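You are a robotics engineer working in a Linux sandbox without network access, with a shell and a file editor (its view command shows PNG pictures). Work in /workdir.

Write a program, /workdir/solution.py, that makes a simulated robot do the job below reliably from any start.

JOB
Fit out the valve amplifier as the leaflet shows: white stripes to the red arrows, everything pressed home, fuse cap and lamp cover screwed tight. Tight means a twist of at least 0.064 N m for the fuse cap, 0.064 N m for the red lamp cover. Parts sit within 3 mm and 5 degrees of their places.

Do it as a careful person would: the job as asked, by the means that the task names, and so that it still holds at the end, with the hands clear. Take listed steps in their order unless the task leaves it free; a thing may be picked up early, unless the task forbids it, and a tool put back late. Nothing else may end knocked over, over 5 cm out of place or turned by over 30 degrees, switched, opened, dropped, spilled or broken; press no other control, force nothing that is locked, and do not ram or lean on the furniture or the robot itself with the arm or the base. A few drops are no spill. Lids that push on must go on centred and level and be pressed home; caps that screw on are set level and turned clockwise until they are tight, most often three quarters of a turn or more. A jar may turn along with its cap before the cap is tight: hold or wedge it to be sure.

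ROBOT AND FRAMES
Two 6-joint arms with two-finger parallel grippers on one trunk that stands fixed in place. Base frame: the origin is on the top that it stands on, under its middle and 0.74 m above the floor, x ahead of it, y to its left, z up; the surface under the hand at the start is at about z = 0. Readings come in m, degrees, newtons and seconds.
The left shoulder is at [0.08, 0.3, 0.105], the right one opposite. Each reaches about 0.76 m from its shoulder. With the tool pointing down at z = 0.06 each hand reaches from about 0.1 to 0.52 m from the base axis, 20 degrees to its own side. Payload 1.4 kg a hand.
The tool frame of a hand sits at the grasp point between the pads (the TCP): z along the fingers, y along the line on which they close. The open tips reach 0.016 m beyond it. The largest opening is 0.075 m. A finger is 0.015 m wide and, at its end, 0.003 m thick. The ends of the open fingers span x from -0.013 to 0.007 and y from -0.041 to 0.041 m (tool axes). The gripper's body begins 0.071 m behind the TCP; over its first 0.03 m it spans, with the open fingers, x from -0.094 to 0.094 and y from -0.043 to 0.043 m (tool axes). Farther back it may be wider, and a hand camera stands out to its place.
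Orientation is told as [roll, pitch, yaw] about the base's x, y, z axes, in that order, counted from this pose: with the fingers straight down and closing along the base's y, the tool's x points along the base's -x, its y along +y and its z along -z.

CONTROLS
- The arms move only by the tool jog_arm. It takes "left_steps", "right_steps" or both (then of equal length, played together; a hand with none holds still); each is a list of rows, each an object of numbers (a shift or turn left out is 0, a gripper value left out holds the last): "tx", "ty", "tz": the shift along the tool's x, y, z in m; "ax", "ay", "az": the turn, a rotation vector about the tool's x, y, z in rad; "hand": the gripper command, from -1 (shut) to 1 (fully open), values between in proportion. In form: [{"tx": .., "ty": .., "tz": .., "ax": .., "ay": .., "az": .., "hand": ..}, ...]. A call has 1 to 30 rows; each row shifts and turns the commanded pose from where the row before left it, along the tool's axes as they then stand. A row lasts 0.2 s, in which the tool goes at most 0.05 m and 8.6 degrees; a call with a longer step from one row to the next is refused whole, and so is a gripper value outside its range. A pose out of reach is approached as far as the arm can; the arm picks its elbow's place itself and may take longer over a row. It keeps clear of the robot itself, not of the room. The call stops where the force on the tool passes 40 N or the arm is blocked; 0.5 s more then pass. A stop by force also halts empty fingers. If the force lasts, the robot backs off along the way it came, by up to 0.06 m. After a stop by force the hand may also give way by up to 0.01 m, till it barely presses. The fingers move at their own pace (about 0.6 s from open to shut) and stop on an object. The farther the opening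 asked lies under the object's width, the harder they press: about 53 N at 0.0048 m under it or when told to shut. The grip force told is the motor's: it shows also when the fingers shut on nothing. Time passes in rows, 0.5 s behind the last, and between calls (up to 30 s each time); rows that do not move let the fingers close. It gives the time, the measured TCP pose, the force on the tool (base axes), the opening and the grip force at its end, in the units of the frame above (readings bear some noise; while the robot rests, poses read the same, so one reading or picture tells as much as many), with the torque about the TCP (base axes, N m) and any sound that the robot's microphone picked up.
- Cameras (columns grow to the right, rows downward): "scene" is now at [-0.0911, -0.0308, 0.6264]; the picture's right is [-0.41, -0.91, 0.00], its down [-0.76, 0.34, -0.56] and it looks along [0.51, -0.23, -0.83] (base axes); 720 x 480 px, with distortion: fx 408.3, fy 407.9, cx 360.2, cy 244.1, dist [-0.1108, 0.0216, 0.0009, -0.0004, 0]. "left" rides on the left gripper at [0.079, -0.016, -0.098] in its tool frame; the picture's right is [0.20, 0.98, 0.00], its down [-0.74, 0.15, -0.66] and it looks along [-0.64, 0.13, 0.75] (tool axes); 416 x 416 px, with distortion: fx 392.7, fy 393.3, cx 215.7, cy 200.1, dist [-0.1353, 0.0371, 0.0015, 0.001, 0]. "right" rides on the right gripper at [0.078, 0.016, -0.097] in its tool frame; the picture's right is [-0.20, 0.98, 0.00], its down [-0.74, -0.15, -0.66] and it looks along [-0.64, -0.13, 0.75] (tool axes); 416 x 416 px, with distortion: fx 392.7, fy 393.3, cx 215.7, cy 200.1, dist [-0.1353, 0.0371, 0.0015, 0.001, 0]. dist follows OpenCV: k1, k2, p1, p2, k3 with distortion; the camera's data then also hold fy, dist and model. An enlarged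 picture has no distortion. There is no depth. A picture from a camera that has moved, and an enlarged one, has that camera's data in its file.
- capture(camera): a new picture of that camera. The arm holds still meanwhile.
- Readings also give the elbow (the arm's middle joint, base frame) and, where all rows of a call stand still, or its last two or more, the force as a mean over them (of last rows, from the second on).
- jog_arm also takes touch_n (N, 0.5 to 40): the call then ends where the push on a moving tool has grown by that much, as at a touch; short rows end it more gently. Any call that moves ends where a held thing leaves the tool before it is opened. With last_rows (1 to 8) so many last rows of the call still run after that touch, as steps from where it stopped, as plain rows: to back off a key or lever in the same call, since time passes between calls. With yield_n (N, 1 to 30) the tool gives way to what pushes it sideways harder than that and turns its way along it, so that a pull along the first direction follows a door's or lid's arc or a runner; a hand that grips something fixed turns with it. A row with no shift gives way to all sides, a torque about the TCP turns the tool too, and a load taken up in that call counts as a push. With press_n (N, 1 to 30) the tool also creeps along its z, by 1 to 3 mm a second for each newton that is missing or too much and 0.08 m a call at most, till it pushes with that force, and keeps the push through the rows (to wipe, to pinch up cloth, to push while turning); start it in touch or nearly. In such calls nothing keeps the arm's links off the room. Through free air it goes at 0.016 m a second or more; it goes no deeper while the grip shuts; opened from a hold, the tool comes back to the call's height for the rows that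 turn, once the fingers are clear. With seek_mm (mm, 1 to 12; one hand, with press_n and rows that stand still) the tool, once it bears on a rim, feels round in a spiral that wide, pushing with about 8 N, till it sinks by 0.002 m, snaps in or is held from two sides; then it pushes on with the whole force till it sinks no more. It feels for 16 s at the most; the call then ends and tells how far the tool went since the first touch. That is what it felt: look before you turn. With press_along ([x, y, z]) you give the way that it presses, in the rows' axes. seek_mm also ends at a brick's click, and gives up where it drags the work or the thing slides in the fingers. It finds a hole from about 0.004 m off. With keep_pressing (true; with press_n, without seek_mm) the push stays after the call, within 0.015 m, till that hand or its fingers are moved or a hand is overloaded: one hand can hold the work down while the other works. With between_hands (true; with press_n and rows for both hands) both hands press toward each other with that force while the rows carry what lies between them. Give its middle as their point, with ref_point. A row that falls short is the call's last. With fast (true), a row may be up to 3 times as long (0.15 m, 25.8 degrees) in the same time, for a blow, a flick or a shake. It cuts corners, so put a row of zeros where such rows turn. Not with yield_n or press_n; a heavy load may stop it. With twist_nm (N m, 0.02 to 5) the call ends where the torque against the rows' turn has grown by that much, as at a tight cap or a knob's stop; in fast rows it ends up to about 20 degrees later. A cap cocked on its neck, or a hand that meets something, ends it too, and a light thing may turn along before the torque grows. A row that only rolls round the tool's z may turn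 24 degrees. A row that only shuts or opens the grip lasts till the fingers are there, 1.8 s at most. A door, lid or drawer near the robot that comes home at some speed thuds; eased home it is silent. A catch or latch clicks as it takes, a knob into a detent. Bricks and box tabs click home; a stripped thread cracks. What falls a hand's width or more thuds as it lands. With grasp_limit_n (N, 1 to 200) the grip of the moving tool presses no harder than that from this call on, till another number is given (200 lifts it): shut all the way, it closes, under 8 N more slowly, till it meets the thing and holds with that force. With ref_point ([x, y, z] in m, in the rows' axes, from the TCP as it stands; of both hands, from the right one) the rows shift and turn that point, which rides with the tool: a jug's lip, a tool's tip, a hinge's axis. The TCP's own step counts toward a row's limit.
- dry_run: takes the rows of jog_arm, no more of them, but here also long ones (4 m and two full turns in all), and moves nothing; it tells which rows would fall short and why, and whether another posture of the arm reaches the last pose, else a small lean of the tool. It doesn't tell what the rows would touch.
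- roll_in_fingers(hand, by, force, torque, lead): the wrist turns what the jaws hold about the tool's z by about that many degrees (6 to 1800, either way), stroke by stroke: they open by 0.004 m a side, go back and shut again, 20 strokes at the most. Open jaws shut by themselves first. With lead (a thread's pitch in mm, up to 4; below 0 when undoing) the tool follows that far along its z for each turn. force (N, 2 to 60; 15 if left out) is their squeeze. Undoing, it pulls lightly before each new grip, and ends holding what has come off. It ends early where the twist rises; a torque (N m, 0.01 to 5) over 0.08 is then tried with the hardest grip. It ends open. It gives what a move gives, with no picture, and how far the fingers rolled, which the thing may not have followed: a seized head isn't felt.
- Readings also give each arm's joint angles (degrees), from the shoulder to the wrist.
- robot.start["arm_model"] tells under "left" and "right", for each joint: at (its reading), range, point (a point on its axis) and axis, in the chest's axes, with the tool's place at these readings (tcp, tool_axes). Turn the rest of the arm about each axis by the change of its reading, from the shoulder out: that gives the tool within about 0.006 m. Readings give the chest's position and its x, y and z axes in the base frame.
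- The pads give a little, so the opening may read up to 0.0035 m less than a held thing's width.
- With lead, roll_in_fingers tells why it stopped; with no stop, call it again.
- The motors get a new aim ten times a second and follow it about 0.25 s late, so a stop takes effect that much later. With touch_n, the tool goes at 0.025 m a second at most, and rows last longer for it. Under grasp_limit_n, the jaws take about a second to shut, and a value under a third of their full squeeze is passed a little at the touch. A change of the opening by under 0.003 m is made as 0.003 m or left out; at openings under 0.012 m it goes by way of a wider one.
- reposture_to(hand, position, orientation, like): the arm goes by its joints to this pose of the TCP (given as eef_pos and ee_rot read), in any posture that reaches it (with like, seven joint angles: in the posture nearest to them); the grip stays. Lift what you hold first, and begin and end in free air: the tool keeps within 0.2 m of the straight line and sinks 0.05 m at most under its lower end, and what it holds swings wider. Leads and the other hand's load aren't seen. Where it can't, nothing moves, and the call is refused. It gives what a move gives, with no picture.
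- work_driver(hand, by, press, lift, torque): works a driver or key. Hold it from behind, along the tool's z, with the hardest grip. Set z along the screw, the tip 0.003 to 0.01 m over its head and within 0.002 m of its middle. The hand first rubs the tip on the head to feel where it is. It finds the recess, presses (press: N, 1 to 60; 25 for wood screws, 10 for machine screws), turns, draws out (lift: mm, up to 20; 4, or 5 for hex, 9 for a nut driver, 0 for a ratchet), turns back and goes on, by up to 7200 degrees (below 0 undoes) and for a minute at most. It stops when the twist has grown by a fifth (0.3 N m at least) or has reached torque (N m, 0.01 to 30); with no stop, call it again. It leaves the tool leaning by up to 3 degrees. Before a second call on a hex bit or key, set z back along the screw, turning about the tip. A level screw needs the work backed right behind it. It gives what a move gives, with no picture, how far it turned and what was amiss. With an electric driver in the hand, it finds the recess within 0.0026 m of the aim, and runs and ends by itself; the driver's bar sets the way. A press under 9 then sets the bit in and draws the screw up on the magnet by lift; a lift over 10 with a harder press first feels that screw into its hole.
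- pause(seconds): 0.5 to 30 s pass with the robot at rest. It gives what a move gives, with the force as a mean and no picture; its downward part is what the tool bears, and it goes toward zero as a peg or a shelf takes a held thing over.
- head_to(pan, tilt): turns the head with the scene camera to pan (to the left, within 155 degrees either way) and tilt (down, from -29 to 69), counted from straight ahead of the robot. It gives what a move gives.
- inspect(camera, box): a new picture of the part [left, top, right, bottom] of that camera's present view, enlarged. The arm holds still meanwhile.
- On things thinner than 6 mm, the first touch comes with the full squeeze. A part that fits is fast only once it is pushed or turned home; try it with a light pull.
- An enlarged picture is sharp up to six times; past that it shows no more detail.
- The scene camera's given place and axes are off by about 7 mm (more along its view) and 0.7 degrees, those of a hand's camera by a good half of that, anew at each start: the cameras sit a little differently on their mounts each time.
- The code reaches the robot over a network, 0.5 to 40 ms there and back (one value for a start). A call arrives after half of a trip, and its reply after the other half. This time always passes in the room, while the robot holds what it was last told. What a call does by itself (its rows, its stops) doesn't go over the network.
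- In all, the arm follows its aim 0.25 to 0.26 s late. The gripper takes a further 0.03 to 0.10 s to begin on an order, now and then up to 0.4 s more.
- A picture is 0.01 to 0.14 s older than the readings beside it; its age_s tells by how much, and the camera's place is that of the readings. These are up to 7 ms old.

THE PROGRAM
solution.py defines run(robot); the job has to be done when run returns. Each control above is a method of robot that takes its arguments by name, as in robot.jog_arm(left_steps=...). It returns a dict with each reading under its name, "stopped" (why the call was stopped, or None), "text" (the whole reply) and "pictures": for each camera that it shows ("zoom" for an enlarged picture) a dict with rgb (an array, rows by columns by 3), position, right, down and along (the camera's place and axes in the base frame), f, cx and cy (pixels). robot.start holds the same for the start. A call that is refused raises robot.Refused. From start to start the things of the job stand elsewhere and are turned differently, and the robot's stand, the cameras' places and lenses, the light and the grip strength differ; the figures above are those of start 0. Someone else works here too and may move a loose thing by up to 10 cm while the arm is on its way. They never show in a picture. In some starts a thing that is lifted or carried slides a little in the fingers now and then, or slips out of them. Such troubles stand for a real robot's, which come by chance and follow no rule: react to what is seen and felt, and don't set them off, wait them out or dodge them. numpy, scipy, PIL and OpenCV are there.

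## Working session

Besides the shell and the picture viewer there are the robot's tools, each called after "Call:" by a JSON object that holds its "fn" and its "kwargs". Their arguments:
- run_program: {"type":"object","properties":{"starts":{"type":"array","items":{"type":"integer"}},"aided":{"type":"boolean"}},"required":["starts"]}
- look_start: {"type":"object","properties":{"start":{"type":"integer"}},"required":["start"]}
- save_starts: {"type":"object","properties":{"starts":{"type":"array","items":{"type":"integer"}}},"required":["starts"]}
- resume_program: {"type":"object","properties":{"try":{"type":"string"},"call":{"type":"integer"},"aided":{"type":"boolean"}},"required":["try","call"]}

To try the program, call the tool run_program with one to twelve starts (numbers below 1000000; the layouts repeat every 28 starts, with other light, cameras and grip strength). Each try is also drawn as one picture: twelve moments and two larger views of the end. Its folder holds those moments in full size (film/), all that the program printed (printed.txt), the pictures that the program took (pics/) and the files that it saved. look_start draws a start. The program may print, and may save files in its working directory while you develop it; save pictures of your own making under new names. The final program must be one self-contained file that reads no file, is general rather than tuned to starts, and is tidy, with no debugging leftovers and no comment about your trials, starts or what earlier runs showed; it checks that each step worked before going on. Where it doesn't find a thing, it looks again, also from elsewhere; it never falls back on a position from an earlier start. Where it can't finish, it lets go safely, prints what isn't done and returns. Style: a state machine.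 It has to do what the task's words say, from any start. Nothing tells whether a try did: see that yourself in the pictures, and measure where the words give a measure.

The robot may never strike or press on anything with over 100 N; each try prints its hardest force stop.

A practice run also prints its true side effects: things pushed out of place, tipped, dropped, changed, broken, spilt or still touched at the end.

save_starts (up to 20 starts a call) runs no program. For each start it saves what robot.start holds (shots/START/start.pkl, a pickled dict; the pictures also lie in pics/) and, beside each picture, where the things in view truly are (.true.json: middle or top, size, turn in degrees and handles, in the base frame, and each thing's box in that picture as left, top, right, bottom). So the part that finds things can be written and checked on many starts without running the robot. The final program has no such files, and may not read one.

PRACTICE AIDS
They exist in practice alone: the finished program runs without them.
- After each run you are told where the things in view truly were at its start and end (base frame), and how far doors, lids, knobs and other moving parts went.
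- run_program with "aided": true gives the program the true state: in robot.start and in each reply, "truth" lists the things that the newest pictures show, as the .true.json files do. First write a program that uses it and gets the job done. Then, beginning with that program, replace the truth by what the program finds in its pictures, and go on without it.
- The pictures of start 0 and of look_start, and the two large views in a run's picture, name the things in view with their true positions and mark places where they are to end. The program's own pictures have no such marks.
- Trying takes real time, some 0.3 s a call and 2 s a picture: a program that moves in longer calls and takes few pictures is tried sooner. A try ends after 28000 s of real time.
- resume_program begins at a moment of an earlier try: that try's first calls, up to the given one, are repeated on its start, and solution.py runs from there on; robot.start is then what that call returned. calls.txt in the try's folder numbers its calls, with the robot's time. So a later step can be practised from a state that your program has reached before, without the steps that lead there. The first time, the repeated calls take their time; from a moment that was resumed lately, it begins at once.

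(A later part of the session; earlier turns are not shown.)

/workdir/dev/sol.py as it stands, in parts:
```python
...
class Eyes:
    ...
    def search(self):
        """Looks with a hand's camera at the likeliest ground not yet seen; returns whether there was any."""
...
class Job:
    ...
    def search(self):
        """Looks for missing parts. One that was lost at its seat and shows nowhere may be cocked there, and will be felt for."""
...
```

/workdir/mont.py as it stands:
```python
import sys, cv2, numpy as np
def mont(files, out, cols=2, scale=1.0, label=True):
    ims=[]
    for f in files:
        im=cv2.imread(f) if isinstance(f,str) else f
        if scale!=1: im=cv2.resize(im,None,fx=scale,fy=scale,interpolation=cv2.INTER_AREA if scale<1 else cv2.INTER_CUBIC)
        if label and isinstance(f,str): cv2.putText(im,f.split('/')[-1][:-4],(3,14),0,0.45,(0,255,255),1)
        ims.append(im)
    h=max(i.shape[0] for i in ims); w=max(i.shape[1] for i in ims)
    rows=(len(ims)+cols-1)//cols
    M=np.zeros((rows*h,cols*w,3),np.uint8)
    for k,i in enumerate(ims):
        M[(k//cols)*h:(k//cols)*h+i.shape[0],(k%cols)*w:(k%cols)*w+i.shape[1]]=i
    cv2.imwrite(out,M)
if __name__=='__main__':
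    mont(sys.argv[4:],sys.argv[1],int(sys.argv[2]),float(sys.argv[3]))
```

```bash
cd /workdir; grep -n "TROUBLE" runs/044_start105/log.txt | cut -c1-200; sed -n 640,780p runs/044_start105/log.txt | grep -v "search cpu" | cut -c1-220
```

```text
15: 104 TROUBLE in approach : no valve shield shows where it was expected
299: 602 TROUBLE in carry : the left arm has stopped: stopped in row 1 (left hand): the held thing left the tool; the commanded pose is now the measured one
637:1228 TROUBLE in approach : no valve shield shows where it was expected
682:1352 TROUBLE in insert : the valve shield has loosened what is under it
724:1447 TROUBLE in insert : the valve shield has loosened what is under it
760:1530 TROUBLE in insert : the valve shield has loosened what is under it
776:1561 TROUBLE in confirm : the stripe of the short valve is off the arrow
851:1712 TROUBLE in insert : the valve shield has loosened what is under it
867:1747 TROUBLE in press : the short valve does not snap home
929:1870 TROUBLE in insert : the valve shield has loosened what is under it
947:1908 TROUBLE in press : the short valve does not snap home
971:1945 TROUBLE in approach : the valve shield does not show from above the hold
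979:1954 TROUBLE in approach : no valve shield shows where it was expected
992:1974 TROUBLE in insert : the valve shield sits too differently in the fingers
1044:2093 TROUBLE in insert : the valve shield has loosened what is under it
1082:2186 TROUBLE in insert : the valve shield has loosened what is under it
1122:2282 TROUBLE in insert : the valve shield has loosened what is under it
1138:2318 TROUBLE in press : the short valve does not snap home
1217:2486 TROUBLE in insert : the valve shield has loosened what is under it
1251:2567 TROUBLE in insert : the valve shield has loosened what is under it
1289:2654 TROUBLE in insert : the valve shield has loosened what is under it
1308:2689 TROUBLE in approach : the valve shield does not show from above the hold
1316:2698 TROUBLE in approach : no valve shield shows where it was expected
1349:2775 TROUBLE in insert : the valve shield has loosened what is under it
1367:2807 TROUBLE in approach : the valve shield does not show from above the hold
1274 choose cpu 2.1 === valve shield at [-178.2   41.9   18.6] stands 0 may_seat 1 cost 2.1 right
1278    check #162 q 0.56 moved [ 0.3  0.6 -0.3] stripe 0 or 1 
1280    check #163 q 0.82 moved [-1.   0.1  0.3] stripe 0 or 1 
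1280    level 1.2 -> [ 0.   0.  -0.5]
1280 approach cpu 0.9 
1285    take w 33.3 miss [-0.4 -1.6 -1.5] F [-0.3 -0.7  0. ] toolz [ 31.4 -55.8 -76.8] lean 50
1286    inhand #164 q 0.53 reg 0 stripe 1 d [-0.9 -0.7 -0.6] [-0.   0.3 -0. ] foot [-165.4   15.1   48.1] 
1286 grasp cpu 0.3 
1292 carry cpu 0.5 -> stand [-165.7   50.6    0. ] toolz [ 76.   -0.6 -65. ]
1292    inhand #165 q 0.68 reg 0 stripe 1 d [0.4 0.2 0.1] [0.2 0.  0. ] foot [-169.8   47.7   16.7] 
1293    inhand #166 q 0.72 reg 0 stripe 1 d [-0.   0.1  0.2] [0.1 0.1 0. ] foot [-169.1   47.6   16.8] 
1294    inhand #167 q 0.75 reg 0 stripe 1 d [ 0.3  0.1 -0.1] [ 0. -0. -0.] foot [-168.5   48.3   16.8] 
1299 set_down cpu 1.0 
1299 choose cpu 2.2 === valve shield at [-165.7   50.6   35. ] stands 1 may_seat 1 cost 0.5 right
1303    check #168 q 0.69 moved [-3.5 -4.4  1.7] stripe 0 or 1 
1303    level 1.7 -> [ 0.   0.  -0.7]
1303 approach cpu 0.3 
1307    settled in 2.4 s [-0.8 -1.6 -0.9]
1308    take w 33.3 miss [-0.7 -1.4 -1.2] F [0.9 1.3 0. ] toolz [ 23.5 -14.9 -96. ] lean 16
1310    inhand #169 q 0.68 reg 0 stripe 1 d [-1.  -0.3 -0.4] [0.6 0.5 0. ] foot [-179.3   45.3   30.2] 
1310 grasp cpu 0.4 
1312 carry cpu 0.1 -> SEAT [-2. 74. 55.] toolz [ 27.9   1.6 -96. ]
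1312    inhand #170 q 0.56 reg 0 stripe 1 d [0.1 0.1 0.2] [0.1 0.  0. ] foot [ -5.2  70.9 130.9] 
1313    inhand #171 q 0.53 reg 0 stripe 1 d [-0.4 -0.1  0.1] [-0.  0. -0.] foot [ -5.1  70.1 129.9] 
1314    inhand #172 q 0.53 reg 0 stripe 1 d [ 0.  -0.  -0.1] [-0.   0.1 -0. ] foot [ -5.1  70.2 129.8] 
1321    hover miss [-1.1  0.1 -2.3]
1332    hover miss [-1.7 -0.7 -1.4]
1340    hover miss [-1.6 -0.9 -0.9]
1341    stir 4.9 from [-3.7 72.9 59.2] F [ 1.5 -0.1  6.3]
1349    push 8.0 foot [-3.1 72.9 55.5] F [-0.6  1.8  9.3]
1349    lower -> True foot [-3.1 72.9 55.5] aim [-2. 74. 55.]
1350    push 9.0 foot [-3.  72.9 55.4] F [ 0.8  2.2 10.3]
1352    ! jog_arm heard: pop
1352    push 18.0 foot [-4.4 72.9 53.9] F [ 0.3  1.2 18.1]
1352 TROUBLE in insert : the valve shield has loosened what is under it
1354 recover cpu 0.0 
1358 carry cpu 0.1 -> stand [-165.7   50.6    0. ] toolz [-24.9  13.6 -95.9]
1358    inhand #173 q 0.52 reg 0 stripe 1 d [ 0.9 -0.5 -3.4] [-0.5 -0.3  0. ] foot [-169.7   49.    16.8] 
1359    inhand #174 q 0.53 reg 0 stripe 1 d [-0.3 -0.1 -0.3] [-0.1 -0.1  0. ] foot [-170.9   48.5   16.9] 
1360    inhand #175 q 0.53 reg 0 stripe 1 d [ 0.1  0.4 -0.1] [0.1 0.1 0. ] foot [-170.    48.3   17.3] 
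1365 set_down cpu 1.1 
1365 choose cpu 0.0 
1370 check_chassis cpu 0.1 
1370 choose cpu 0.0 
1372    CONFIRM #176 short valve q 0.45 d [ 0.  -0.6  1. ] tilt 0.6  stripe 0 -0.0
1379    hover miss [-3.5 -1.3 -1.4]
1381    push 9 foot [ -4.4  71.2 120.7] F [1.4 1.  9.8]
1383    push 18 foot [ -4.6  70.5 119.2] F [ 0.8  0.9 17.8]
1384    ! jog_arm heard: snap
1384    push 25 foot [ -6.1  71.7 116.1] F [-0.1  1.6 23.1]
1387 press cpu 0.4 
1387    CONFIRM #177 short valve q 0.50 d [ 0.1 -0.3  0.4] tilt 0.3  stripe 0 -0.0
1387 confirm cpu 0.3 
1387 choose cpu 2.3 === valve shield at [-165.7   50.6   35. ] stands 1 may_seat 1 cost 0.7 right
1392    check #178 q 0.59 moved [-5.2 -2.7  0.5] stripe 0 or 1 
1392    level 0.5 -> [ 0.   0.  -0.2]
1392 approach cpu 0.3 
1395    settled in 2.5 s [-1.1 -0.2 -1.7]
1396    take w 33.5 miss [-0.9 -0.1 -2.4] F [-0.6 -1.5  1. ] toolz [-24.5  15.6 -95.7] lean 16
1397    inhand #179 q 0.55 reg 0 stripe 0 d [ 0.6  1.  -0.1] [ 0.3 -0.4 -0. ] foot [-164.2   38.1   29.6] 
1397 grasp cpu 0.4 
1400 carry cpu 0.1 -> SEAT [-2. 12. 55.] toolz [ -0.5  29.8 -95.5]
1400    inhand #180 q 0.56 reg 19 stripe 0 d [-0.1 -0.   0.3] [-0.   0.1 -0. ] foot [ -7.9   8.  127.7] 
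1402    inhand #181 q 0.57 reg 19 stripe 0 d [-0.4  0.3 -0.3] [-0.1  0.1 -0. ] foot [ -6.6   8.3 128.3] 
1403    inhand #182 q 0.55 reg 19 stripe 0 d [-0.  -0.4  0.2] [ 0. -0. -0.] foot [ -5.5   8.9 128.9] 
1409    hover miss [-1.2 -0.  -1.9]
1420    hover miss [-2.  -0.8 -2. ]
1422    stir 4.9 from [-4.3 12.2 77.1] F [3.4 1.1 6.5]
1430    push 8.0 foot [-3.8  9.8 59.6] F [1.  1.8 3.8]
1435    hover miss [-1.1 -0.2 -0.8]
1437    stir 4.9 from [-2.8 11.6 58.7] F [2.3 0.2 8.3]
1444    push 8.0 foot [-2.7 11.2 55.5] F [-1.4 -0.2  7.6]
1444    lower -> True foot [-2.7 11.2 55.5] aim [-2. 12. 55.]
1446    push 9.0 foot [-2.5 11.3 55.2] F [ 0.7  0.9 12.2]
1447    ! jog_arm heard: pop
1447    push 18.0 foot [-3.7 11.1 54.1] F [ 0.7  0.4 17.9]
1447 TROUBLE in insert : the valve shield has loosened what is under it
1449 recover cpu 0.0 
1453 carry cpu 0.1 -> stand [-165.7  150.6    0. ] toolz [ 23.1 -13.6 -96.4]
1453    inhand #183 q 0.69 reg 0 stripe 0 d [0.6 0.2 0.1] [ 0.1 -0.2 -0. ] foot [-168.6  149.2   20. ] 
1457 set_down cpu 0.4 
1457 choose cpu 0.0 
1460    CONFIRM #184 short valve q 0.41 d [ 1.5 -0.9  0.7] tilt 0.3  stripe 0 -0.0
1467    hover miss [-1.2 -1.9 -2.4]
1469    push 9 foot [ -4.8   8.8 120.2] F [-0.3  0.5 10.4]
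1471    push 18 foot [ -5.3   7.1 118.6] F [ 0.2 -0.3 18.2]
1472    ! jog_arm heard: snap
1472    push 25 foot [ -6.4   8.7 115.4] F [-0.5  1.  24. ]
1475 press cpu 0.4 
1475    CONFIRM #185 short valve q 0.46 d [ 1.5 -0.6  0.2] tilt 0.7  stripe 0 0.0
1475 confirm cpu 0.3 
1475 choose cpu 2.1 === valve shield at [-165.7  150.6   35. ] stands 1 may_seat 1 cost 0.8 right
1480    check #186 q 0.60 moved [-2.5 -3.5  0.4] stripe 0 or 1 
1480    level 0.4 -> [-0.  -0.  -0.2]
1480 approach cpu 0.3 
1485    settled in 3.8 s [-0.7  1.1  0.5]
1486    take w 33.7 miss [-0.9  0.3 -0.1] F [-0.8 -1.4  1. ] toolz [-24.7  14.9 -95.8] lean 16
1487    inhand #187 q 0.50 reg 0 stripe 0 d [-0.1  0.  -0.2] [-0.2  0.4 -0. ] foot [-160.6  137.6   27.4] 
1487 grasp cpu 0.4 
1491 carry cpu 0.2 -> SEAT [-2. 12. 55.] toolz [ 19.3  20.7 -95.9]
1491    inhand #188 q 0.52 reg 0 stripe 0 d [0.6 0.9 0.9] [ 0.2 -0.5 -0. ] foot [ -8.1   9.5 128.5] 
1492    inhand #189 q 0.53 reg 0 stripe 0 d [ 0.3 -0.1 -0.3] [-0.  -0.1  0. ] foot [ -7.1   9.5 128.1] 
1493    inhand #190 q 0.52 reg 0 stripe 0 d [ 0.  -0.1 -0. ] [-0.   0.1 -0. ] foot [ -6.7   9.5 128.5] 
1500    hover miss [-3.4 -0.5 -2.7]
1510    hover miss [-1.1 -2.  -2.2]
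1518    hover miss [-1.3 -0.4 -0.1]
1520    stir 3.7 from [-3.6 11.4 58.4] F [-3.5 -1.6  5.2]
1527    push 8.0 foot [-3.3 11.  55.4] F [0.1 0.3 9.9]
1527    lower -> True foot [-3.3 11.  55.4] aim [-2. 12. 55.]
1529    push 9.0 foot [-2.8 11.  55.3] F [ 0.8  1.6 10.7]
1530    ! jog_arm heard: pop
1530    push 18.0 foot [-4.  11.1 53.9] F [ 0.1  1.5 19.2]
1530 TROUBLE in insert : the valve shield has loosened what is under it
1532 recover cpu 0.0 
1535 carry cpu 0.2 -> stand [-165.7  150.6    0. ] toolz [ 23.4 -13.  -96.4]
1535    inhand #191 q 0.73 reg 0 stripe 0 d [-0.1 -0.3  0.1] [-0.1  0.2 -0. ] foot [-166.5  150.    19.2] 
1540 set_down cpu 0.4 
1540 choose cpu 0.0 
1544 check_chassis cpu 0.1 
1544 choose cpu 0.0 
1546    CONFIRM #192 short valve q 0.47 d [ 1.  -1.1  1.1] tilt 0.4  stripe 1 -6.0
1553    hover miss [-2.3 -2.2 -1.3]
1555    push 9 foot [ -6.8   7.7 120.8] F [ 2.   1.5 10.9]
1556    push 18 foot [ -8.1   7.3 118.9] F [ 0.2  1.5 18.4]
1558    ! jog_arm heard: snap
1558    push 25 foot [ -6.7   7.2 116.4] F [ 1.9  1.3 24.6]
1561 press cpu 0.4 
1561    CONFIRM #193 short valve q 0.47 d [ 1.3 -0.9  0.6] tilt 0.6  stripe 1 -6.7
1561 TROUBLE in confirm : the stripe of the short valve is off the arrow
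1561 recover cpu 0.0 
1561 choose cpu 0.9 === short valve at [-3.8 12.4 83. ] stands 1 may_seat 1 cost 1.0 right
1564    check #194 q 0.55 moved [ 1.5 -0.3  0.6] stripe 1 or 1 
```

```bash
cd /workdir; cat > /tmp/w/sh1.py <<'E'
import re,glob,sys
rows=[]
for f in sorted(glob.glob('runs/04[024]_start*/log.txt'))+sorted(glob.glob('runs/03[6-9]_start*/log.txt')):
    L=open(f).read().split('\n')
    kind=None;i=0
    cur=None
    for n,l in enumerate(L):
        m=re.search(r'=== (.*?) at .* (left|right)\s*$',l)
        if m: kind,side=m.group(1),m.group(2)
        if '-> SEAT' in l and kind=='valve shield':
            cur=dict(run=f[5:17],n=n,side=side,seat=re.search(r'SEAT \[(.*?)\]',l).group(1),tz=re.search(r'toolz \[(.*?)\]',l).group(1),ev=[],low=False)
            rows.append(cur);continue
        if cur is None: continue
        if 'lower ->' in l: cur['low']='True' in l; cur['ev']=[]
        m=re.search(r'push ([\d.]+) foot \[(.*?)\] F \[(.*?)\]',l)
        if m and cur['low']: cur['ev'].append((m.group(1),m.group(2),m.group(3)))
        m=re.search(r'heard: (.*)',l)
        if m: cur['ev'].append(m.group(1))
        if 'insert cpu' in l or 'TROUBLE' in l: cur=None
for r in rows:
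    s=[float(x) for x in r['seat'].split()]
    out=[]
    for e in r['ev']:
        if isinstance(e,str): out.append(e.upper()[:10])
        else:
            p=[float(x) for x in e[1].split()]; F=[float(x) for x in e[2].split()]
            out.append('%s:(%.1f,%.1f,%.1f|%.0f,%.0f,%.0f)'%(e[0][:2],p[0]-s[0],p[1]-s[1],p[2],*F))
    print(r['run'].replace('_start','_').strip('/l'),r['side'][0],'y%3.0f'%s[1],'tz',' '.join('%.0f'%float(x) for x in r['tz'].split()),' '.join(out))
E
python3 /tmp/w/sh1.py | grep -E "^044|^042" | cut -c1-170
```

```text
042_46 r y136 tz 24 14 -96 9.:(0.0,-0.5,55.3|1,0,9) 18:(-0.4,-0.6,54.5|-1,1,17) 23:(-1.5,-1.0,53.5|1,2,21)
042_46 r y 74 tz 27 -0 -96 9.:(0.1,0.1,55.3|-0,1,9) 18:(-0.8,-0.4,54.2|-0,0,16) SNAP 23:(-1.6,-0.5,52.6|1,1,20)
042_46 r y 12 tz 28 2 -96 9.:(-0.9,-0.9,56.0|0,1,8) 18:(-1.6,-1.0,54.8|-0,1,16) 23:(-2.4,-1.1,53.8|-0,-1,20)
042_56 r y136 tz 25 13 -96 9.:(-0.6,0.4,56.1|-0,-1,8) 18:(-0.9,-0.1,55.2|-0,-1,16) 23:(-1.4,0.0,54.8|-0,-2,20)
042_56 r y 74 tz 28 0 -96 9.:(-0.4,0.1,55.9|1,0,9) 18:(-0.9,0.4,55.3|-2,-2,14) SNAP 23:(-1.3,0.1,53.8|-1,-1,20)
042_56 r y 12 tz 14 -23 -96 9.:(-0.3,0.8,55.8|-1,-0,7) 18:(-0.7,1.0,55.0|2,0,16) 23:(-1.2,1.4,54.5|-1,-1,19)
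042_57 r y136 tz 21 20 -96 9.:(-1.0,-0.3,55.5|0,-0,8) 18:(-1.4,-0.8,55.1|1,0,16) 23:(-2.1,-1.0,54.6|0,-1,20)
042_57 r y 74 tz 28 1 -96 9.:(-0.7,0.2,56.4|1,0,8) 18:(-1.3,0.4,55.7|2,-0,15) 23:(-2.0,0.3,55.4|0,-0,21)
042_57 r y 12 tz 24 15 -96 9.:(-0.2,0.7,55.8|1,0,9) 18:(-0.9,0.8,55.0|1,-1,15) 23:(-1.8,0.3,54.3|1,0,20)
042_58 l y136 tz 27 -8 -96 9.:(-0.7,-0.7,56.0|-0,1,9) 18:(-1.3,-0.6,55.2|-1,1,16) SNAP 23:(-1.8,-0.3,53.7|-1,2,19)
042_58 l y 74 tz 28 -0 -96 9.:(-0.9,-0.2,55.8|-0,0,9) 18:(-1.4,0.0,54.9|-0,1,17) SNAP 23:(-1.6,-0.1,53.6|-1,1,21)
042_58 l y 12 tz 14 -24 -96 9.:(-0.6,-0.5,55.8|0,0,9) 18:(-1.1,-0.4,54.9|-0,1,14) SNAP 23:(-1.3,0.1,53.2|-2,2,21)
042_62 r y136 tz 25 14 -96 9.:(-0.4,-0.6,56.0|-1,-1,10) 18:(-0.8,-0.7,54.9|-1,0,20) 23:(-1.2,-1.1,53.4|-1,-0,22)
042_62 r y 74 tz 29 -0 -96 9.:(-0.4,0.5,55.1|-1,-1,11) 18:(-1.0,0.1,54.2|-4,-1,17) SNAP 23:(-2.2,-0.8,50.3|-6,-3,18)
042_62 r y 12 tz 15 -25 -96 9.:(-0.1,0.3,55.6|-0,0,12) 18:(-0.5,0.2,54.8|-0,-0,19) SNAP 23:(-1.4,0.2,53.3|-0,-2,22)
042_63 r y136 tz 24 14 -96 9.:(-0.1,0.1,55.7|-0,-1,7) 18:(-0.3,-0.3,54.9|0,-1,15) 23:(-0.6,-0.6,54.5|-0,1,21)
042_63 r y 12 tz 24 14 -96 9.:(-0.3,-0.9,56.2|-1,1,8) 18:(-0.8,-1.1,55.6|1,1,17) SNAP 23:(-1.2,-0.9,54.2|-1,2,20)
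042_63 r y 74 tz 28 1 -96 9.:(-0.7,0.3,56.0|-0,1,8) 18:(-1.1,-1.1,55.4|-3,-0,15) SNAP 23:(-1.7,-0.6,53.8|-0,2,20)
042_64 l y136 tz 24 -14 -96 9.:(0.0,0.8,56.1|0,-0,8) 18:(-0.7,1.1,55.4|-0,-1,16) 23:(-1.0,1.5,54.8|1,-0,20)
042_64 l y 74 tz 14 -24 -96 9.:(-0.4,0.8,56.0|-2,0,8) 18:(-0.7,1.2,55.1|0,-0,16) 23:(-1.2,1.7,54.5|0,-0,21)
042_64 l y 12 tz 14 -24 -96 9.:(-0.2,-0.4,55.6|0,-1,9) 18:(-0.3,0.4,54.8|-1,0,16) 23:(-0.8,0.8,54.2|-1,0,20)
042_66 r y136 tz 19 20 -96 9.:(-0.3,-0.8,55.6|-2,-1,7) 18:(-1.0,-1.1,54.5|0,1,15) 23:(-1.0,-1.7,53.8|0,2,20)
042_66 r y 74 tz 28 -0 -96 9.:(-0.6,-0.5,55.9|-1,-1,7) 18:(-1.2,-0.5,54.7|-2,-2,15) 23:(-1.4,-0.4,53.8|-1,1,20)
042_66 r y 12 tz -0 28 -96 9.:(-0.1,0.6,56.0|-0,-0,8) 18:(-0.6,0.4,55.1|-0,-0,15) SNAP 23:(-1.7,-0.9,53.5|-2,-2,19)
044_100 r y136 tz 25 13 -96 9.:(-1.2,0.2,55.7|1,0,9) 18:(-1.6,-0.1,54.9|1,0,16) SNAP 23:(-2.2,-1.1,53.4|2,-1,22)
044_100 r y 74 tz 27 -0 -96 9.:(-0.9,0.4,55.8|1,0,10) 18:(-1.5,0.3,55.2|2,-0,18) SNAP 23:(-1.3,-0.8,53.3|2,-3,21)
044_100 r y 12 tz 24 14 -96 9.:(-0.9,0.4,55.9|0,-1,9) 18:(-1.6,0.5,54.9|0,-1,17) SNAP 23:(-2.7,-0.4,53.0|2,-3,23) POP
044_101 r y136 tz 19 20 -96 9.:(-0.5,0.4,55.9|2,1,10) 18:(-1.2,-0.4,54.6|-2,-4,15) SNAP 23:(-2.2,-0.8,53.2|1,0,21)
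044_101 r y 74 tz 28 1 -96 9.:(-0.8,-0.1,55.6|1,0,9) 18:(-1.7,-0.1,54.6|3,1,18) SNAP 23:(-2.1,-0.5,52.7|2,1,20)
044_101 r y 12 tz 24 14 -96 9.:(-0.7,-0.8,56.0|2,1,10) 18:(-1.7,-0.9,55.1|-1,-1,15) SNAP 23:(-1.8,-0.8,53.6|3,0,20)
044_103 l y136 tz 23 -13 -96 9.:(-0.8,-0.8,56.2|-0,2,7) 18:(-1.1,-0.3,55.7|1,1,17) SNAP 23:(-2.0,0.4,54.7|-1,2,22)
044_103 l y 74 tz 13 -24 -96 9.:(-1.2,-0.2,56.6|-1,0,7) 18:(-1.3,0.6,55.4|-3,2,14) SNAP 23:(-1.7,1.7,54.4|-1,1,21)
044_103 l y 12 tz 13 -24 -96 9.:(-0.5,0.1,55.7|0,2,8) 18:(-0.9,0.2,55.0|-1,1,15) SNAP 23:(-1.1,1.5,53.8|0,0,21)
044_104 r y136 tz 19 20 -96 9.:(-0.5,-0.3,55.9|1,2,8) 18:(-1.4,-0.5,54.5|0,0,15) SNAP 23:(-2.3,-0.8,52.9|-1,-1,21)
044_104 r y 74 tz 26 1 -96 9.:(-0.6,0.2,55.9|-1,-2,6) 18:(-1.5,0.5,54.8|0,-1,15) SNAP 23:(-2.5,0.5,53.2|-1,-1,19)
044_104 r y 12 tz 23 16 -96 9.:(-0.8,1.0,55.6|-1,-2,8) 18:(-1.4,1.2,54.6|-2,0,15) SNAP 23:(-3.1,0.2,53.2|-2,-1,20)
044_105 r y136 tz 19 19 -96 9.:(-0.9,-1.0,55.0|1,1,9) 18:(-2.0,-0.9,53.5|0,1,18) SNAP 23:(-3.6,-1.7,50.6|3,3,22)
044_105 r y 74 tz 28 2 -96 9.:(-1.0,-1.1,55.4|1,2,10) POP 18:(-2.4,-1.1,53.9|0,1,18)
044_105 r y 12 tz -0 30 -96 9.:(-0.5,-0.7,55.2|1,1,12) POP 18:(-1.7,-0.9,54.1|1,0,18)
044_105 r y 12 tz 19 21 -96 9.:(-0.8,-1.0,55.3|1,2,11) POP 18:(-2.0,-0.9,53.9|0,2,19)
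044_105 r y 74 tz 28 2 -96 
044_105 r y 74 tz -6 28 -96 POP 9.:(-0.6,-1.0,55.0|1,0,13)
044_105 l y 74 tz 22 -36 -91 
044_105 r y 74 tz 29 2 -96 
044_105 r y 12 tz 20 22 -96 
044_105 r y 12 tz -0 29 -96 
044_105 l y 74 tz 22 -36 -91 9.:(-1.0,-0.2,55.2|-2,2,7) 18:(-2.6,1.7,53.1|-2,4,14) 23:(-3.9,3.1,50.8|0,-1,20)
044_105 r y 12 tz 21 -17 -96 POP 9.:(-0.5,-0.5,55.3|1,2,12)
044_105 r y 12 tz 27 8 -96 
044_105 r y 12 tz -10 42 -90 
044_105 r y 12 tz 12 11 -99 
044_107 l y136 tz 18 -19 -96 9.:(-0.7,-0.3,55.2|-2,3,9) SNAP 18:(-0.4,-0.3,53.5|0,-1,19)
044_107 l y 74 tz 13 -25 -96 9.:(0.3,-0.1,54.6|0,-1,12) SNAP 18:(0.6,-0.1,52.7|1,-2,19)
044_107 r y 12 tz 22 14 -96 9.:(-1.2,-1.0,54.9|-0,-1,6) 18:(-1.6,-1.5,53.7|-1,1,15) 23:(-1.8,-1.5,53.3|-1,-0,20)
044_108 l y136 tz 19 -20 -96 9.:(-0.7,0.8,55.7|1,-1,8) 18:(-1.4,1.1,54.6|-2,1,15) 23:(-1.8,1.2,54.0|1,-1,22)
044_108 l y 74 tz 13 -24 -96 9.:(-0.9,0.6,55.1|-1,1,8) 18:(-1.2,0.8,53.9|-0,-1,16) 23:(-2.1,1.7,52.7|-1,1,19)
044_108 r y 12 tz 1 26 -97 9.:(0.2,-0.5,57.0|-0,-2,8) POP 18:(-0.1,-0.8,55.5|-1,-1,15)
044_108 r y 12 tz 25 14 -96 9.:(0.7,-1.0,56.1|-2,-1,8) 18:(0.3,-1.4,55.1|-1,-0,15) POP 23:(0.1,-1.5,54.6|-1,-1,20)
044_108 l y 12 tz 20 -36 -91 9.:(-0.8,1.2,54.5|-1,-0,7) 18:(-1.9,2.5,52.4|3,-3,18) SNAP 23:(-3.0,3.8,48.7|2,-2,21)
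044_109 r y136 tz 19 19 -96 9.:(-0.2,-0.4,55.9|0,0,11) 18:(-0.7,-0.9,55.2|1,0,18) SNAP 23:(-1.3,-1.5,53.8|-2,-0,23)
044_109 r y 74 tz 28 1 -96 9.:(-0.1,0.2,56.1|1,0,10) 18:(-0.6,-0.4,55.2|-1,-2,18) SNAP 23:(-1.0,-1.0,53.6|-2,-0,22)
044_109 r y 12 tz 29 2 -96 9.:(0.2,-0.9,56.2|-0,-0,10) 18:(-0.5,-1.1,55.1|-0,1,20) SNAP 23:(-2.5,-2.1,52.0|0,1,22)
044_110 r y136 tz 19 20 -96 9.:(-1.6,0.1,55.9|-0,-1,8) 18:(-2.0,-0.6,55.0|1,0,17) SNAP 23:(-2.5,-1.0,53.0|2,-1,21)
044_110 r y 74 tz 28 1 -96 9.:(-1.5,-0.1,55.8|-1,-2,9) 18:(-1.9,-0.5,54.7|1,1,17) SNAP 23:(-1.8,-0.7,53.1|-1,-0,20)
044_110 r y 12 tz 28 1 -96 9.:(-1.0,-0.4,55.7|0,1,8) 18:(-1.2,-1.0,55.0|1,2,18) SNAP 23:(-1.8,-1.3,53.6|-1,2,20)
044_111 r y136 tz 24 14 -96 9.:(-1.0,0.4,56.4|0,0,8) 18:(-1.9,0.0,55.5|-0,-1,15) SNAP 23:(-2.3,-0.7,54.4|1,-2,18)
044_111 r y 74 tz 27 0 -96 9.:(-1.5,0.7,56.7|2,-0,8) POP 18:(-2.4,0.7,55.4|0,-2,16)
044_111 r y 74 tz 13 24 -96 9.:(-1.1,0.5,56.6|0,-1,7) 18:(-1.7,0.3,55.9|-0,-1,15) 23:(-2.1,0.0,55.2|2,-1,20) POP SNAP
044_111 r y 12 tz 28 -0 -96 9.:(-0.5,1.1,56.0|1,-1,7) 18:(-1.4,1.2,55.7|3,0,16) 23:(-2.2,0.9,54.9|1,0,19)
044_98 r y136 tz 20 20 -96 
044_98 r y136 tz 25 -6 -96 
044_98 r y136 tz -1 28 -96 9.:(0.2,-0.7,55.1|-2,-1,11) 18:(0.1,-1.0,54.0|0,-1,19) SNAP 23:(-1.0,-2.0,51.9|-2,-1,23)
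044_98 r y 74 tz 26 1 -97 9.:(-0.6,0.9,55.8|-1,-1,10) 18:(-1.0,1.1,54.8|-0,0,19) SNAP 23:(-1.8,0.4,53.4|-4,-2,21)
044_98 r y 12 tz 27 1 -96 9.:(0.6,0.6,55.2|-0,-0,11) 18:(-0.3,1.0,54.2|-2,-1,19) SNAP 23:(-1.2,0.5,50.5|-2,-1,21)
```

```bash
cd /workdir; cat src/30_rig.py; grep -n "SHIELD" src/50_parts.py; sed -n '/^class Seat/,$p' src/50_parts.py
```

```text
# ----------------------------------------------------------------------------
# The robot, moved in true (calibrated) poses
# ----------------------------------------------------------------------------

FULL_OPENING = 0.075
ROW_SECONDS = 0.2
JOINT_LAG, MOST_BEND = 0.2 * DEG, 11 * DEG
STIFFNESS = np.array([85.0, 85.0, 85.0, 12.0, 12.0, 12.0])
ROW_KEYS = ("tx", "ty", "tz", "ax", "ay", "az")
ROW_LIMITS = np.array([0.049, 8.4 * DEG])


def straight_poses(start, end, count):
    """Evenly spaced poses after the start, up to the end."""
    step = step_between(start, end)
    shares = np.arange(1, count + 1)[:, None] / count
    return start @ pose(Rotation.from_rotvec(shares * step[3:]).as_matrix(), shares * step[:3])


def rows_through(poses):
    return [dict(zip(ROW_KEYS, map(float, step))) for step in step_between(np.array(poses[:-1]), np.array(poses[1:]))]


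def bent(side, joints, point, force):
    """What the soft arm has to be told, so that in this posture a point of the tool exerts that force."""
    return joints + slopes(lambda posture: apply(tool_pose(side, posture), point), joints)[1].T @ force / STIFFNESS


class Rig:
    """The arms, the head and the cameras."""

    def __init__(self, robot):
        self.robot, self.reply = robot, robot.start
        self.calibration = Calibration(robot.start)
        self.commanded = {side: read_tool(robot.start, side) for side in SIDES}
        self.lenses = {name: Picture(name, data) for name, data in robot.start["pictures"].items()}
        self.aim = {side: FULL_OPENING for side in SIDES}
        self.stopped, self.heard = set(), ""

    def call(self, control, **arguments):
        try:
            reply = getattr(self.robot, control)(**arguments)
        except self.robot.Refused as refusal:
            raise Trouble(f"{control} was refused: {refusal}") from None
        self.heard += "".join(line for line in reply["text"].splitlines() if line.startswith("heard"))
        if "left_eef_pos" in reply:
            self.reply = reply
            for side in SIDES:
                self.calibration.arm_moved(side, self.read_joints(side))
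        return reply

    def read_joints(self, side):
        joints = joints_for(side, read_tool(self.reply, side), TOLD_ROOTS)
        told = np.array(self.reply[side + "_joint angles"])[[0, 1, 3, 4, 5, 6]] * DEG
        return joints if np.all(abs(joints - told) < 1 * DEG) else told

    def joints(self, side):
        return self.calibration.true_joints(side, self.read_joints(side))

    def told_joints(self, side):
        """The true posture that the arm has been told to take."""
        return self.calibration.true_joints(side, joints_for(side, self.commanded[side], TOLD_ROOTS))

    def tool(self, side):
        return tool_pose(side, self.joints(side))

    def width(self, side):
        return self.reply[side + "_width"]

    def latches(self):
        """How many more snaps than pops have been heard."""
        return self.heard.count("snap") - self.heard.count("pop")

    def popped(self):
        return "pop" in self.heard

    def twist(self, side):
        """The torque on the tool about the upright."""
        return self.reply[side + "_ft_torque"][2]

    # Looking

    def turn_head(self, point):
        offset = point - self.lenses["scene"].told[:3, 3]
        tilt = np.arctan2(-offset[2], np.hypot(offset[0], offset[1]))
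        self.call("head_to", pan=float(np.clip(heading(offset) / DEG, -150, 150)), tilt=float(np.clip(tilt / DEG, -25, 68)))
        self.calibration.head_moved()
        return self.look("scene")

    def look(self, camera):
        picture = Picture(camera, self.call("capture", camera=camera)["pictures"][camera])
        self.calibration.locate(picture)
        self.lenses[camera] = picture
        return picture

    def lens(self, camera):
        """The camera as it stands now, for telling where things will show."""
        lens = self.lenses[camera]
        view = Picture.__new__(Picture)
        view.__dict__.update(lens.__dict__)
        if camera != "scene":
            view.told = read_tool(self.reply, camera) @ self.calibration.nominal_mount[camera]
        self.calibration.locate(view)
        return view

    def look_closely(self, camera, points, border=0.01):
        """An enlarged picture of these points, or None if they are out of view."""
        lens, points = self.lens(camera), np.reshape(points, (-1, 3))
        pixels = lens.project(points)
        if pixels.min() < -2000 or not lens.holds(pixels.mean(0), 4):
            return None
        half = (np.ptp(pixels, axis=0) / 2 + border / lens.scale_at(points.mean(0)))
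        half = np.maximum(half, lens.size / 12)
        middle = (pixels.min(0) + pixels.max(0)) / 2
        low, high = np.maximum(middle - half, 0), np.minimum(middle + half, lens.size - 1)
        if np.all(high - low > 0.8 * lens.size):
            return self.look(camera)
        reply = self.call("inspect", camera=camera, box=[int(round(v)) for v in (*low, *high)])
        picture = Picture(camera, reply["pictures"]["zoom"])
        self.calibration.locate(picture)
        return picture

    # Moving

    def jog(self, side, joints, opening=None, **options):
        """Runs through true postures, one for each row. The fingers narrow in the first row or widen in the last."""
        joints = np.reshape(joints, (-1, 6))
        if np.isnan(joints).any():
            raise Trouble("a pose is out of reach")
        anchors = np.unique(np.r_[np.arange(0, len(joints), 5), len(joints) - 1])
        errors = np.array([joints[k] - self.calibration.read_joints(side, joints[k]) for k in anchors])
        errors = np.column_stack([np.interp(np.arange(len(joints)), anchors, column) for column in errors.T])
        poses, limits = [self.commanded[side]], ROW_LIMITS * (3 if options.get("fast") else 1)
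        for target in tool_pose(side, np.clip(joints - errors, JOINT_LOW, JOINT_HIGH), TOLD_ROOTS):
            sizes = np.linalg.norm(step_between(poses[-1], target).reshape(2, 3), axis=1)
            poses += list(straight_poses(poses[-1], target, 1 + int(max(sizes / limits))))
        rows = rows_through(poses)
        if opening is not None:
            rows[0 if opening < self.aim[side] else -1]["hand"] = self.grip_command(side, opening)
        for first in range(0, len(rows), 30):
            reply = self.call("jog_arm", **{side + "_steps": rows[first:first + 30]}, **options)
            if reply["stopped"] or "out of reach" in reply["text"]:
                self.commanded[side] = read_tool(reply, side)
                self.stopped.add(side)
                if reply["stopped"]:
                    raise Trouble(f"the {side} arm has stopped: {reply['stopped']}")
                self.relax(side)
                if np.any(np.linalg.norm(step_between(self.commanded[side], poses[-1]).reshape(2, 3), axis=1) > (0.004, 3 * DEG)):
                    raise Astray(f"a pose is out of the {side} arm's reach")
                return
        self.commanded[side] = poses[-1]

    def would_reach(self, side, tool):
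        """Whether the robot lets the tool come to a pose, however near to its own body that is."""
        joints = joints_for(side, shifted(tool, 0.002 * unit(arm_root(side) * (1, 1, 0) - tool[:3, 3])))
        if np.isnan(joints).any() or own_arm_gaps(side, joints)[0] > 0.005:
            return True
        way = np.linspace(self.read_joints(side), self.calibration.read_joints(side, joints), 5)[1:]
        rows = rows_through([self.commanded[side], *tool_pose(side, way, TOLD_ROOTS)])
        return "no clear posture" not in self.call("dry_run", **{side + "_steps": rows})["text"]

    def relax(self, side):
        """After a stop, makes the pose in which the arm stands exactly its commanded one, as soon as the robot allows that."""
        if side in self.stopped:
            told, reply = read_tool(self.reply, side), self.reply
            with contextlib.suppress(Trouble):
                self.call("reposture_to", hand=side, position=reply[side + "_eef_pos"], orientation=reply[side + "_ee_rot"])
                self.commanded[side] = told
                self.stopped.remove(side)

    def grip_command(self, side, opening):
        self.aim[side] = float(np.clip(opening, 0, FULL_OPENING))
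        return 2 * self.aim[side] / FULL_OPENING - 1

    def set_fingers(self, side, opening, squeeze=200.0):
        if self.call("jog_arm", **{side + "_steps": [{"hand": self.grip_command(side, opening)}]}, grasp_limit_n=squeeze)["stopped"]:
            self.stopped.add(side)
        self.relax(side)

    def glide(self, side, target, speed=0.08, lead=0.0):
        """Moves the tool in a straight line; the lead is added to the joints to make up for their lag."""
        start = self.tool(side)
        step = step_between(start, target)
        count = int(np.ceil(max(np.linalg.norm(step[:3]) / (speed * ROW_SECONDS), np.linalg.norm(step[3:]) / (6 * DEG), 1)))
        self.jog(side, joints_for(side, straight_poses(start, target, count)) + lead)

    def lead_toward(self, side, target):
        """By how much the joints have to be told past a pose to get there."""
        return JOINT_LAG * np.clip((joints_for(side, target) - self.joints(side)) / JOINT_LAG, -1, 1)

    def push(self, side, point, force):
        """Bends the soft arm so that a point of the tool pushes straight down; returns how high the point then is."""
        told, goal = self.told_joints(side), bent(side, self.joints(side), point, -UP * force)
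        try:
            self.jog(side, told + np.array([0.4, 0.75, 1, 1])[:, None] * (goal - told))
        except Trouble:
            self.relax(side)
        return apply(self.tool(side), point)[2]

    def most_push(self, side, point):
        """The hardest such push under which the wrist does not give too much."""
        joints = self.joints(side)
        return MOST_BEND / abs(bent(side, joints, point, -UP) - joints).max()

    def ease(self, side):
        """Takes the push off the arm."""
        self.jog(side, np.linspace(self.told_joints(side), self.joints(side), 3)[1:])


class Descent:
    """Brings a point of the tool exactly over a place and lowers it from there.

    Friction leaves each joint short of its aim by a steady amount if it always comes from
    the same side, so each approach starts a little higher and learns from the one before.
    """

    def __init__(self, rig, side, point, target):
        self.rig, self.side, self.point, self.target = rig, side, point, target
        run_up = joints_for(side, shifted(target, 0.007 * UP)) - joints_for(side, target)
        self.run_up = np.copysign(np.maximum(abs(run_up), 0.7 * DEG), run_up)
        self.lead = -JOINT_LAG * np.sign(self.run_up)

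    def miss(self):
        return apply(self.rig.tool(self.side), self.point) - apply(self.target, self.point)

    def hover_at(self, target, tolerance):
        self.target, goal = target, joints_for(self.side, target)
        for _ in range(4):
            self.rig.jog(self.side, [goal + self.run_up] * 2 + [goal + share * self.run_up + self.lead for share in (0.4, 0)])
            self.lead = np.clip(self.lead + goal - self.rig.joints(self.side), -6 * JOINT_LAG, 6 * JOINT_LAG)
            if np.linalg.norm(self.miss()[:2]) < tolerance:
                return

    def sink(self, depth, speed=0.02):
        """Goes down by so much; returns how far the point has stayed above that."""
        start, self.target = self.target, shifted(self.target, -depth * UP)
        poses = straight_poses(start, self.target, int(np.ceil(max(abs(depth) / (speed * ROW_SECONDS), 1))))
        self.rig.jog(self.side, joints_for(self.side, poses) + self.lead)
        return self.miss()[2]

    def feel_down(self, rim, level):
        """Lowers the point in short steps past a rim, till it is held up or at the level; returns how high it then is."""
        for stop in np.unique(np.maximum(rim - np.r_[0.004, np.arange(0.009, 0.08, 0.01)], level - 0.001))[::-1]:
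            short = self.sink(max(apply(self.target, self.point)[2] - stop, 0), 0.02 if stop > rim - 0.01 else 0.05)
            if short > 0.0028 and self.sink(0.0025) - short > 0.0012:
                break
        return apply(self.rig.tool(self.side), self.point)[2]
57:SHIELD = Kind("valve shield", 3, [(0, 17.5), (68, 17.2), (70, 15.5)],
75:KINDS = [CAPACITOR, SHORT, RECTIFIER, COVER, KNOB, SHIELD, BULB, TALL, CAP, FUSE]
384:    seats += [Seat(5, SHIELD, place, (0.045 + SHORT.length, 0.078, SOCKET_Z), 0.055, 0.0013, True) for place in FRONT_SOCKETS[:3]]
class Seat:
    """A place on the chassis, in the leaflet's step.

    A part's foot has to pass the ledges, of which the first is the rim, finds its way in from as far off as the play,
    and is let go at the level, from where it may still drop. The camera sees both best when the foot is
    as high as the view over the rim. Where there is a slide, the part is slid in aslant from so far off;
    it is below zero if the part has the hole. A new survey of the mat is due after so many setbacks.
    """

    step: int
    kind: Kind
    place: tuple
    ledges: tuple
    level: float
    play: float
    snaps: bool = False
    holder: Kind = None
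    view: float = 0.012
    drop: float = 0.0
    slide: float = 0.0
    slant: float = 12 * DEG
    done: bool = False
    redone: bool = False
    setbacks: int = 0
    survey_due: int = 2

    @property
    def rim(self):
        return self.ledges[0]

    @property
    def lift(self):
        return self.rim - self.level + self.view

    def frame(self, chassis):
        return chassis @ flat_pose(*self.place, np.pi, self.level)


def leaflet_seats():
    sockets = [(2, TALL, BACK_SOCKETS[0]), (2, TALL, BACK_SOCKETS[1]), (2, RECTIFIER, BACK_SOCKETS[2])]
    sockets += [(3, CAPACITOR, place) for place in FRONT_SOCKETS[3:]] + [(4, SHORT, place) for place in FRONT_SOCKETS[:3]]
    seats = [Seat(step, kind, place, (SOCKET_Z,), 0.045, 0.0013, True, SOCKET) for step, kind, place in sockets]
    seats += [Seat(5, SHIELD, place, (0.045 + SHORT.length, 0.078, SOCKET_Z), 0.055, 0.0013, True) for place in FRONT_SOCKETS[:3]]
    seats += [Seat(6, FUSE, FUSE_HOLDER, (0.081,), 0.063, 0.0005, holder=FUSE_POST, view=0.018, drop=0.006, slide=0.0022),
              Seat(6, BULB, LAMP_HOLDER, (0.069,), 0.06, 0.0007, holder=LAMP_POST, view=0.022, drop=0.003, slide=0.0022),
              Seat(7, CAP, FUSE_HOLDER, (0.089, 0.0805), 0.078, 0.0007, holder=FUSE_POST, view=0.018),
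              Seat(7, COVER, LAMP_HOLDER, (0.083, 0.07), 0.066, 0.0007, holder=LAMP_POST, view=0.018)]
    return seats + [Seat(8, KNOB, place, (0.069,), 0.059, 0.001, True, SHAFT, slide=-0.0022) for place in SHAFTS]
```

```bash
cd /workdir; sed -n 1,80p src/50_parts.py; rm -f /tmp/a.png; python3 mont.py /tmp/a.png 3 0.6 runs/044_start105/m/{169,170,172,173,180,182}.jpg
```

```text
# ----------------------------------------------------------------------------
# The parts and the bench
# ----------------------------------------------------------------------------

@dataclass(eq=False)
class Kind:
    """A sort of part, round about its z, with the foot at z = 0. The tables are in mm.

    body:     (height, radius) along its outside
    look:     (height, radius, colour) along the surface that shows, each colour for the stretch up to there
    mark:     colour and height of the patch by which it is spotted
    holds:    the heights at which it can be pinched
    stripe:   the heights between which its white stripe lies
    """

    name: str
    count: int
    body: list
    look: list
    mark: tuple
    holds: tuple
    stripe: tuple = None

    def __post_init__(self):
        self.heights, self.radii = np.array(self.body).T * MM
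        self.length, self.radius = self.heights[-1], self.radii.max()
        self.least = 0.42 if self.stripe else 0.5 if self.length > 0.05 else 0.55

    def radius_at(self, height):
        return np.interp(height, self.heights, self.radii)

    def from_ends(self, height):
        return np.minimum(height, self.length - height)


def valve(name, count, colour, base_top, glass, plates, holds):
    """A valve: pins, a striped base, and clear glass with grey plates and a silvered dome inside."""
    low, high, radius = plates
    top = glass[-1][0]
    look = [(2, 0, None), (2, 9.8, None), (14, 9.8, "grey" if colour == "black" else None), (14, 14, colour), (base_top, 14, colour),
            (base_top, 5, None), (low, 5, None), (low, radius, "grey"), (high, radius, "grey"), (high, 5, "grey"), (top - 9, 5, None),
            (top - 9, 10, None), (top - 4, 8, "grey"), (top - 2, 0, "grey"), (base_top, 14, None)]
    look += [(height, width - 0.4, "glass") for height, width in glass]
    return Kind(name, count, [(0, 10), (13.9, 10), (14, 14.2), (base_top, 14.2)] + glass, look, (colour, 24), holds,
                (17, base_top - 2))


TALL = valve("tall valve", 2, "black", 33, [(37, 16), (90, 16), (97, 12), (100, 5)], (43, 81, 10.5), (52, 66, 80))
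RECTIFIER = valve("rectifier valve", 1, "red", 36, [(78, 19), (96, 13), (106, 12.5), (112, 5)], (47, 92, 9.5), (26, 76, 103))
SHORT = valve("short valve", 3, "brown", 33, [(35, 13.6), (67, 13.6), (73, 10), (76, 4)], (43, 58, 9.5), (25, 46, 58))
CAPACITOR = Kind("blue capacitor", 2, [(0, 10), (13.9, 10), (14, 14.2), (27.9, 14.2), (28, 17), (80, 17), (82, 15)],
                 [(2, 0, None), (2, 9.8, None), (14, 9.8, None), (14, 14.2, "black"), (28, 14.2, "black"), (28, 16, "blue"),
                  (29, 17, "blue"), (80, 17, "blue"), (82, 15, "blue"), (82, 13.5, "blue"), (82, 0, "metal")], ("blue", 55),
                 (42, 56, 70), (16, 26))
SHIELD = Kind("valve shield", 3, [(0, 17.5), (68, 17.2), (70, 15.5)],
              [(68, 0, None), (68, 16.3, "grey"), (0, 16.5, "inside"), (0, 17.5, "steel"), (68, 17.2, "steel"), (70, 15.5, "steel"),
               (70, 7.5, "steel"), (70, 0, "inside")], ("pale", 35), (22, 40, 56))
KNOB = Kind("cream knob", 4, [(0, 11.5), (2.9, 11.5), (3, 9.6), (17, 8.3)],
            [(9, 0, None), (9, 3, None), (0, 3, None), (0, 11.5, "cream"), (3, 11.5, "cream"), (3, 9.6, "cream"),
             (16, 8.4, "cream"), (17, 7.6, "cream"), (17, 0, "cream")], ("cream", 10), (9, 12))
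COVER = Kind("red lamp cover", 1, [(0, 10), (10, 10), (14, 8.3), (19, 7.8), (23, 5.3), (25, 1)],
             [(20, 0, None), (20, 7, "dark"), (0, 7, "dark"), (0, 9.8, "red"), (10, 9.6, "red"), (14, 8.2, "red"),
              (19, 7.7, "red"), (22, 6.2, "red"), (24, 3.8, "red"), (25, 0, "red")], ("red", 12), (7, 16))
CAP = Kind("fuse cap", 1, [(0, 10), (18, 10)],
           [(15, 0, None), (15, 7, "black"), (0, 7, "black"), (0, 9.7, "black"), (16, 9.5, "black"), (18, 8, "black"), (18, 0, "black")],
           ("black", 9), (9, 13))
BULB = Kind("pilot bulb", 1, [(0, 4.3), (12, 4.3), (22, 4.6), (26, 2)],
            [(0, 0, None), (0, 4.3, "brass"), (12, 4.3, "brass"), (14, 4.6, "cream"), (22, 4.6, "cream"), (24.8, 3.2, "cream"),
             (26, 0, "cream")], ("cream", 20), (19,))
FUSE = Kind("white fuse", 1, [(0, 3), (32, 3)],
            [(0, 0, None), (0, 3.1, "grey"), (6, 3.1, "grey"), (6, 2.9, None), (26, 2.9, "pale"), (26, 3.1, None), (32, 3.1, "grey"),
             (32, 0, "grey")], ("pale", 22), (27,))
KINDS = [CAPACITOR, SHORT, RECTIFIER, COVER, KNOB, SHIELD, BULB, TALL, CAP, FUSE]
STANDERS, SCREWED = (KNOB, CAP, BULB, FUSE), (CAP, COVER)

FUSE_IN_STAND = Kind("fuse in its stand", 1, [(0, 9), (12, 9), (12.1, 3), (32, 3)],
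                     [(0, 9, None), (12, 9, "dark"), (12, 4, "dark"), (12, 2.9, None), (26, 2.9, "pale"), (26, 3.1, None),
                      (32, 3.1, "grey"), (32, 0, "grey")], None, ())
```

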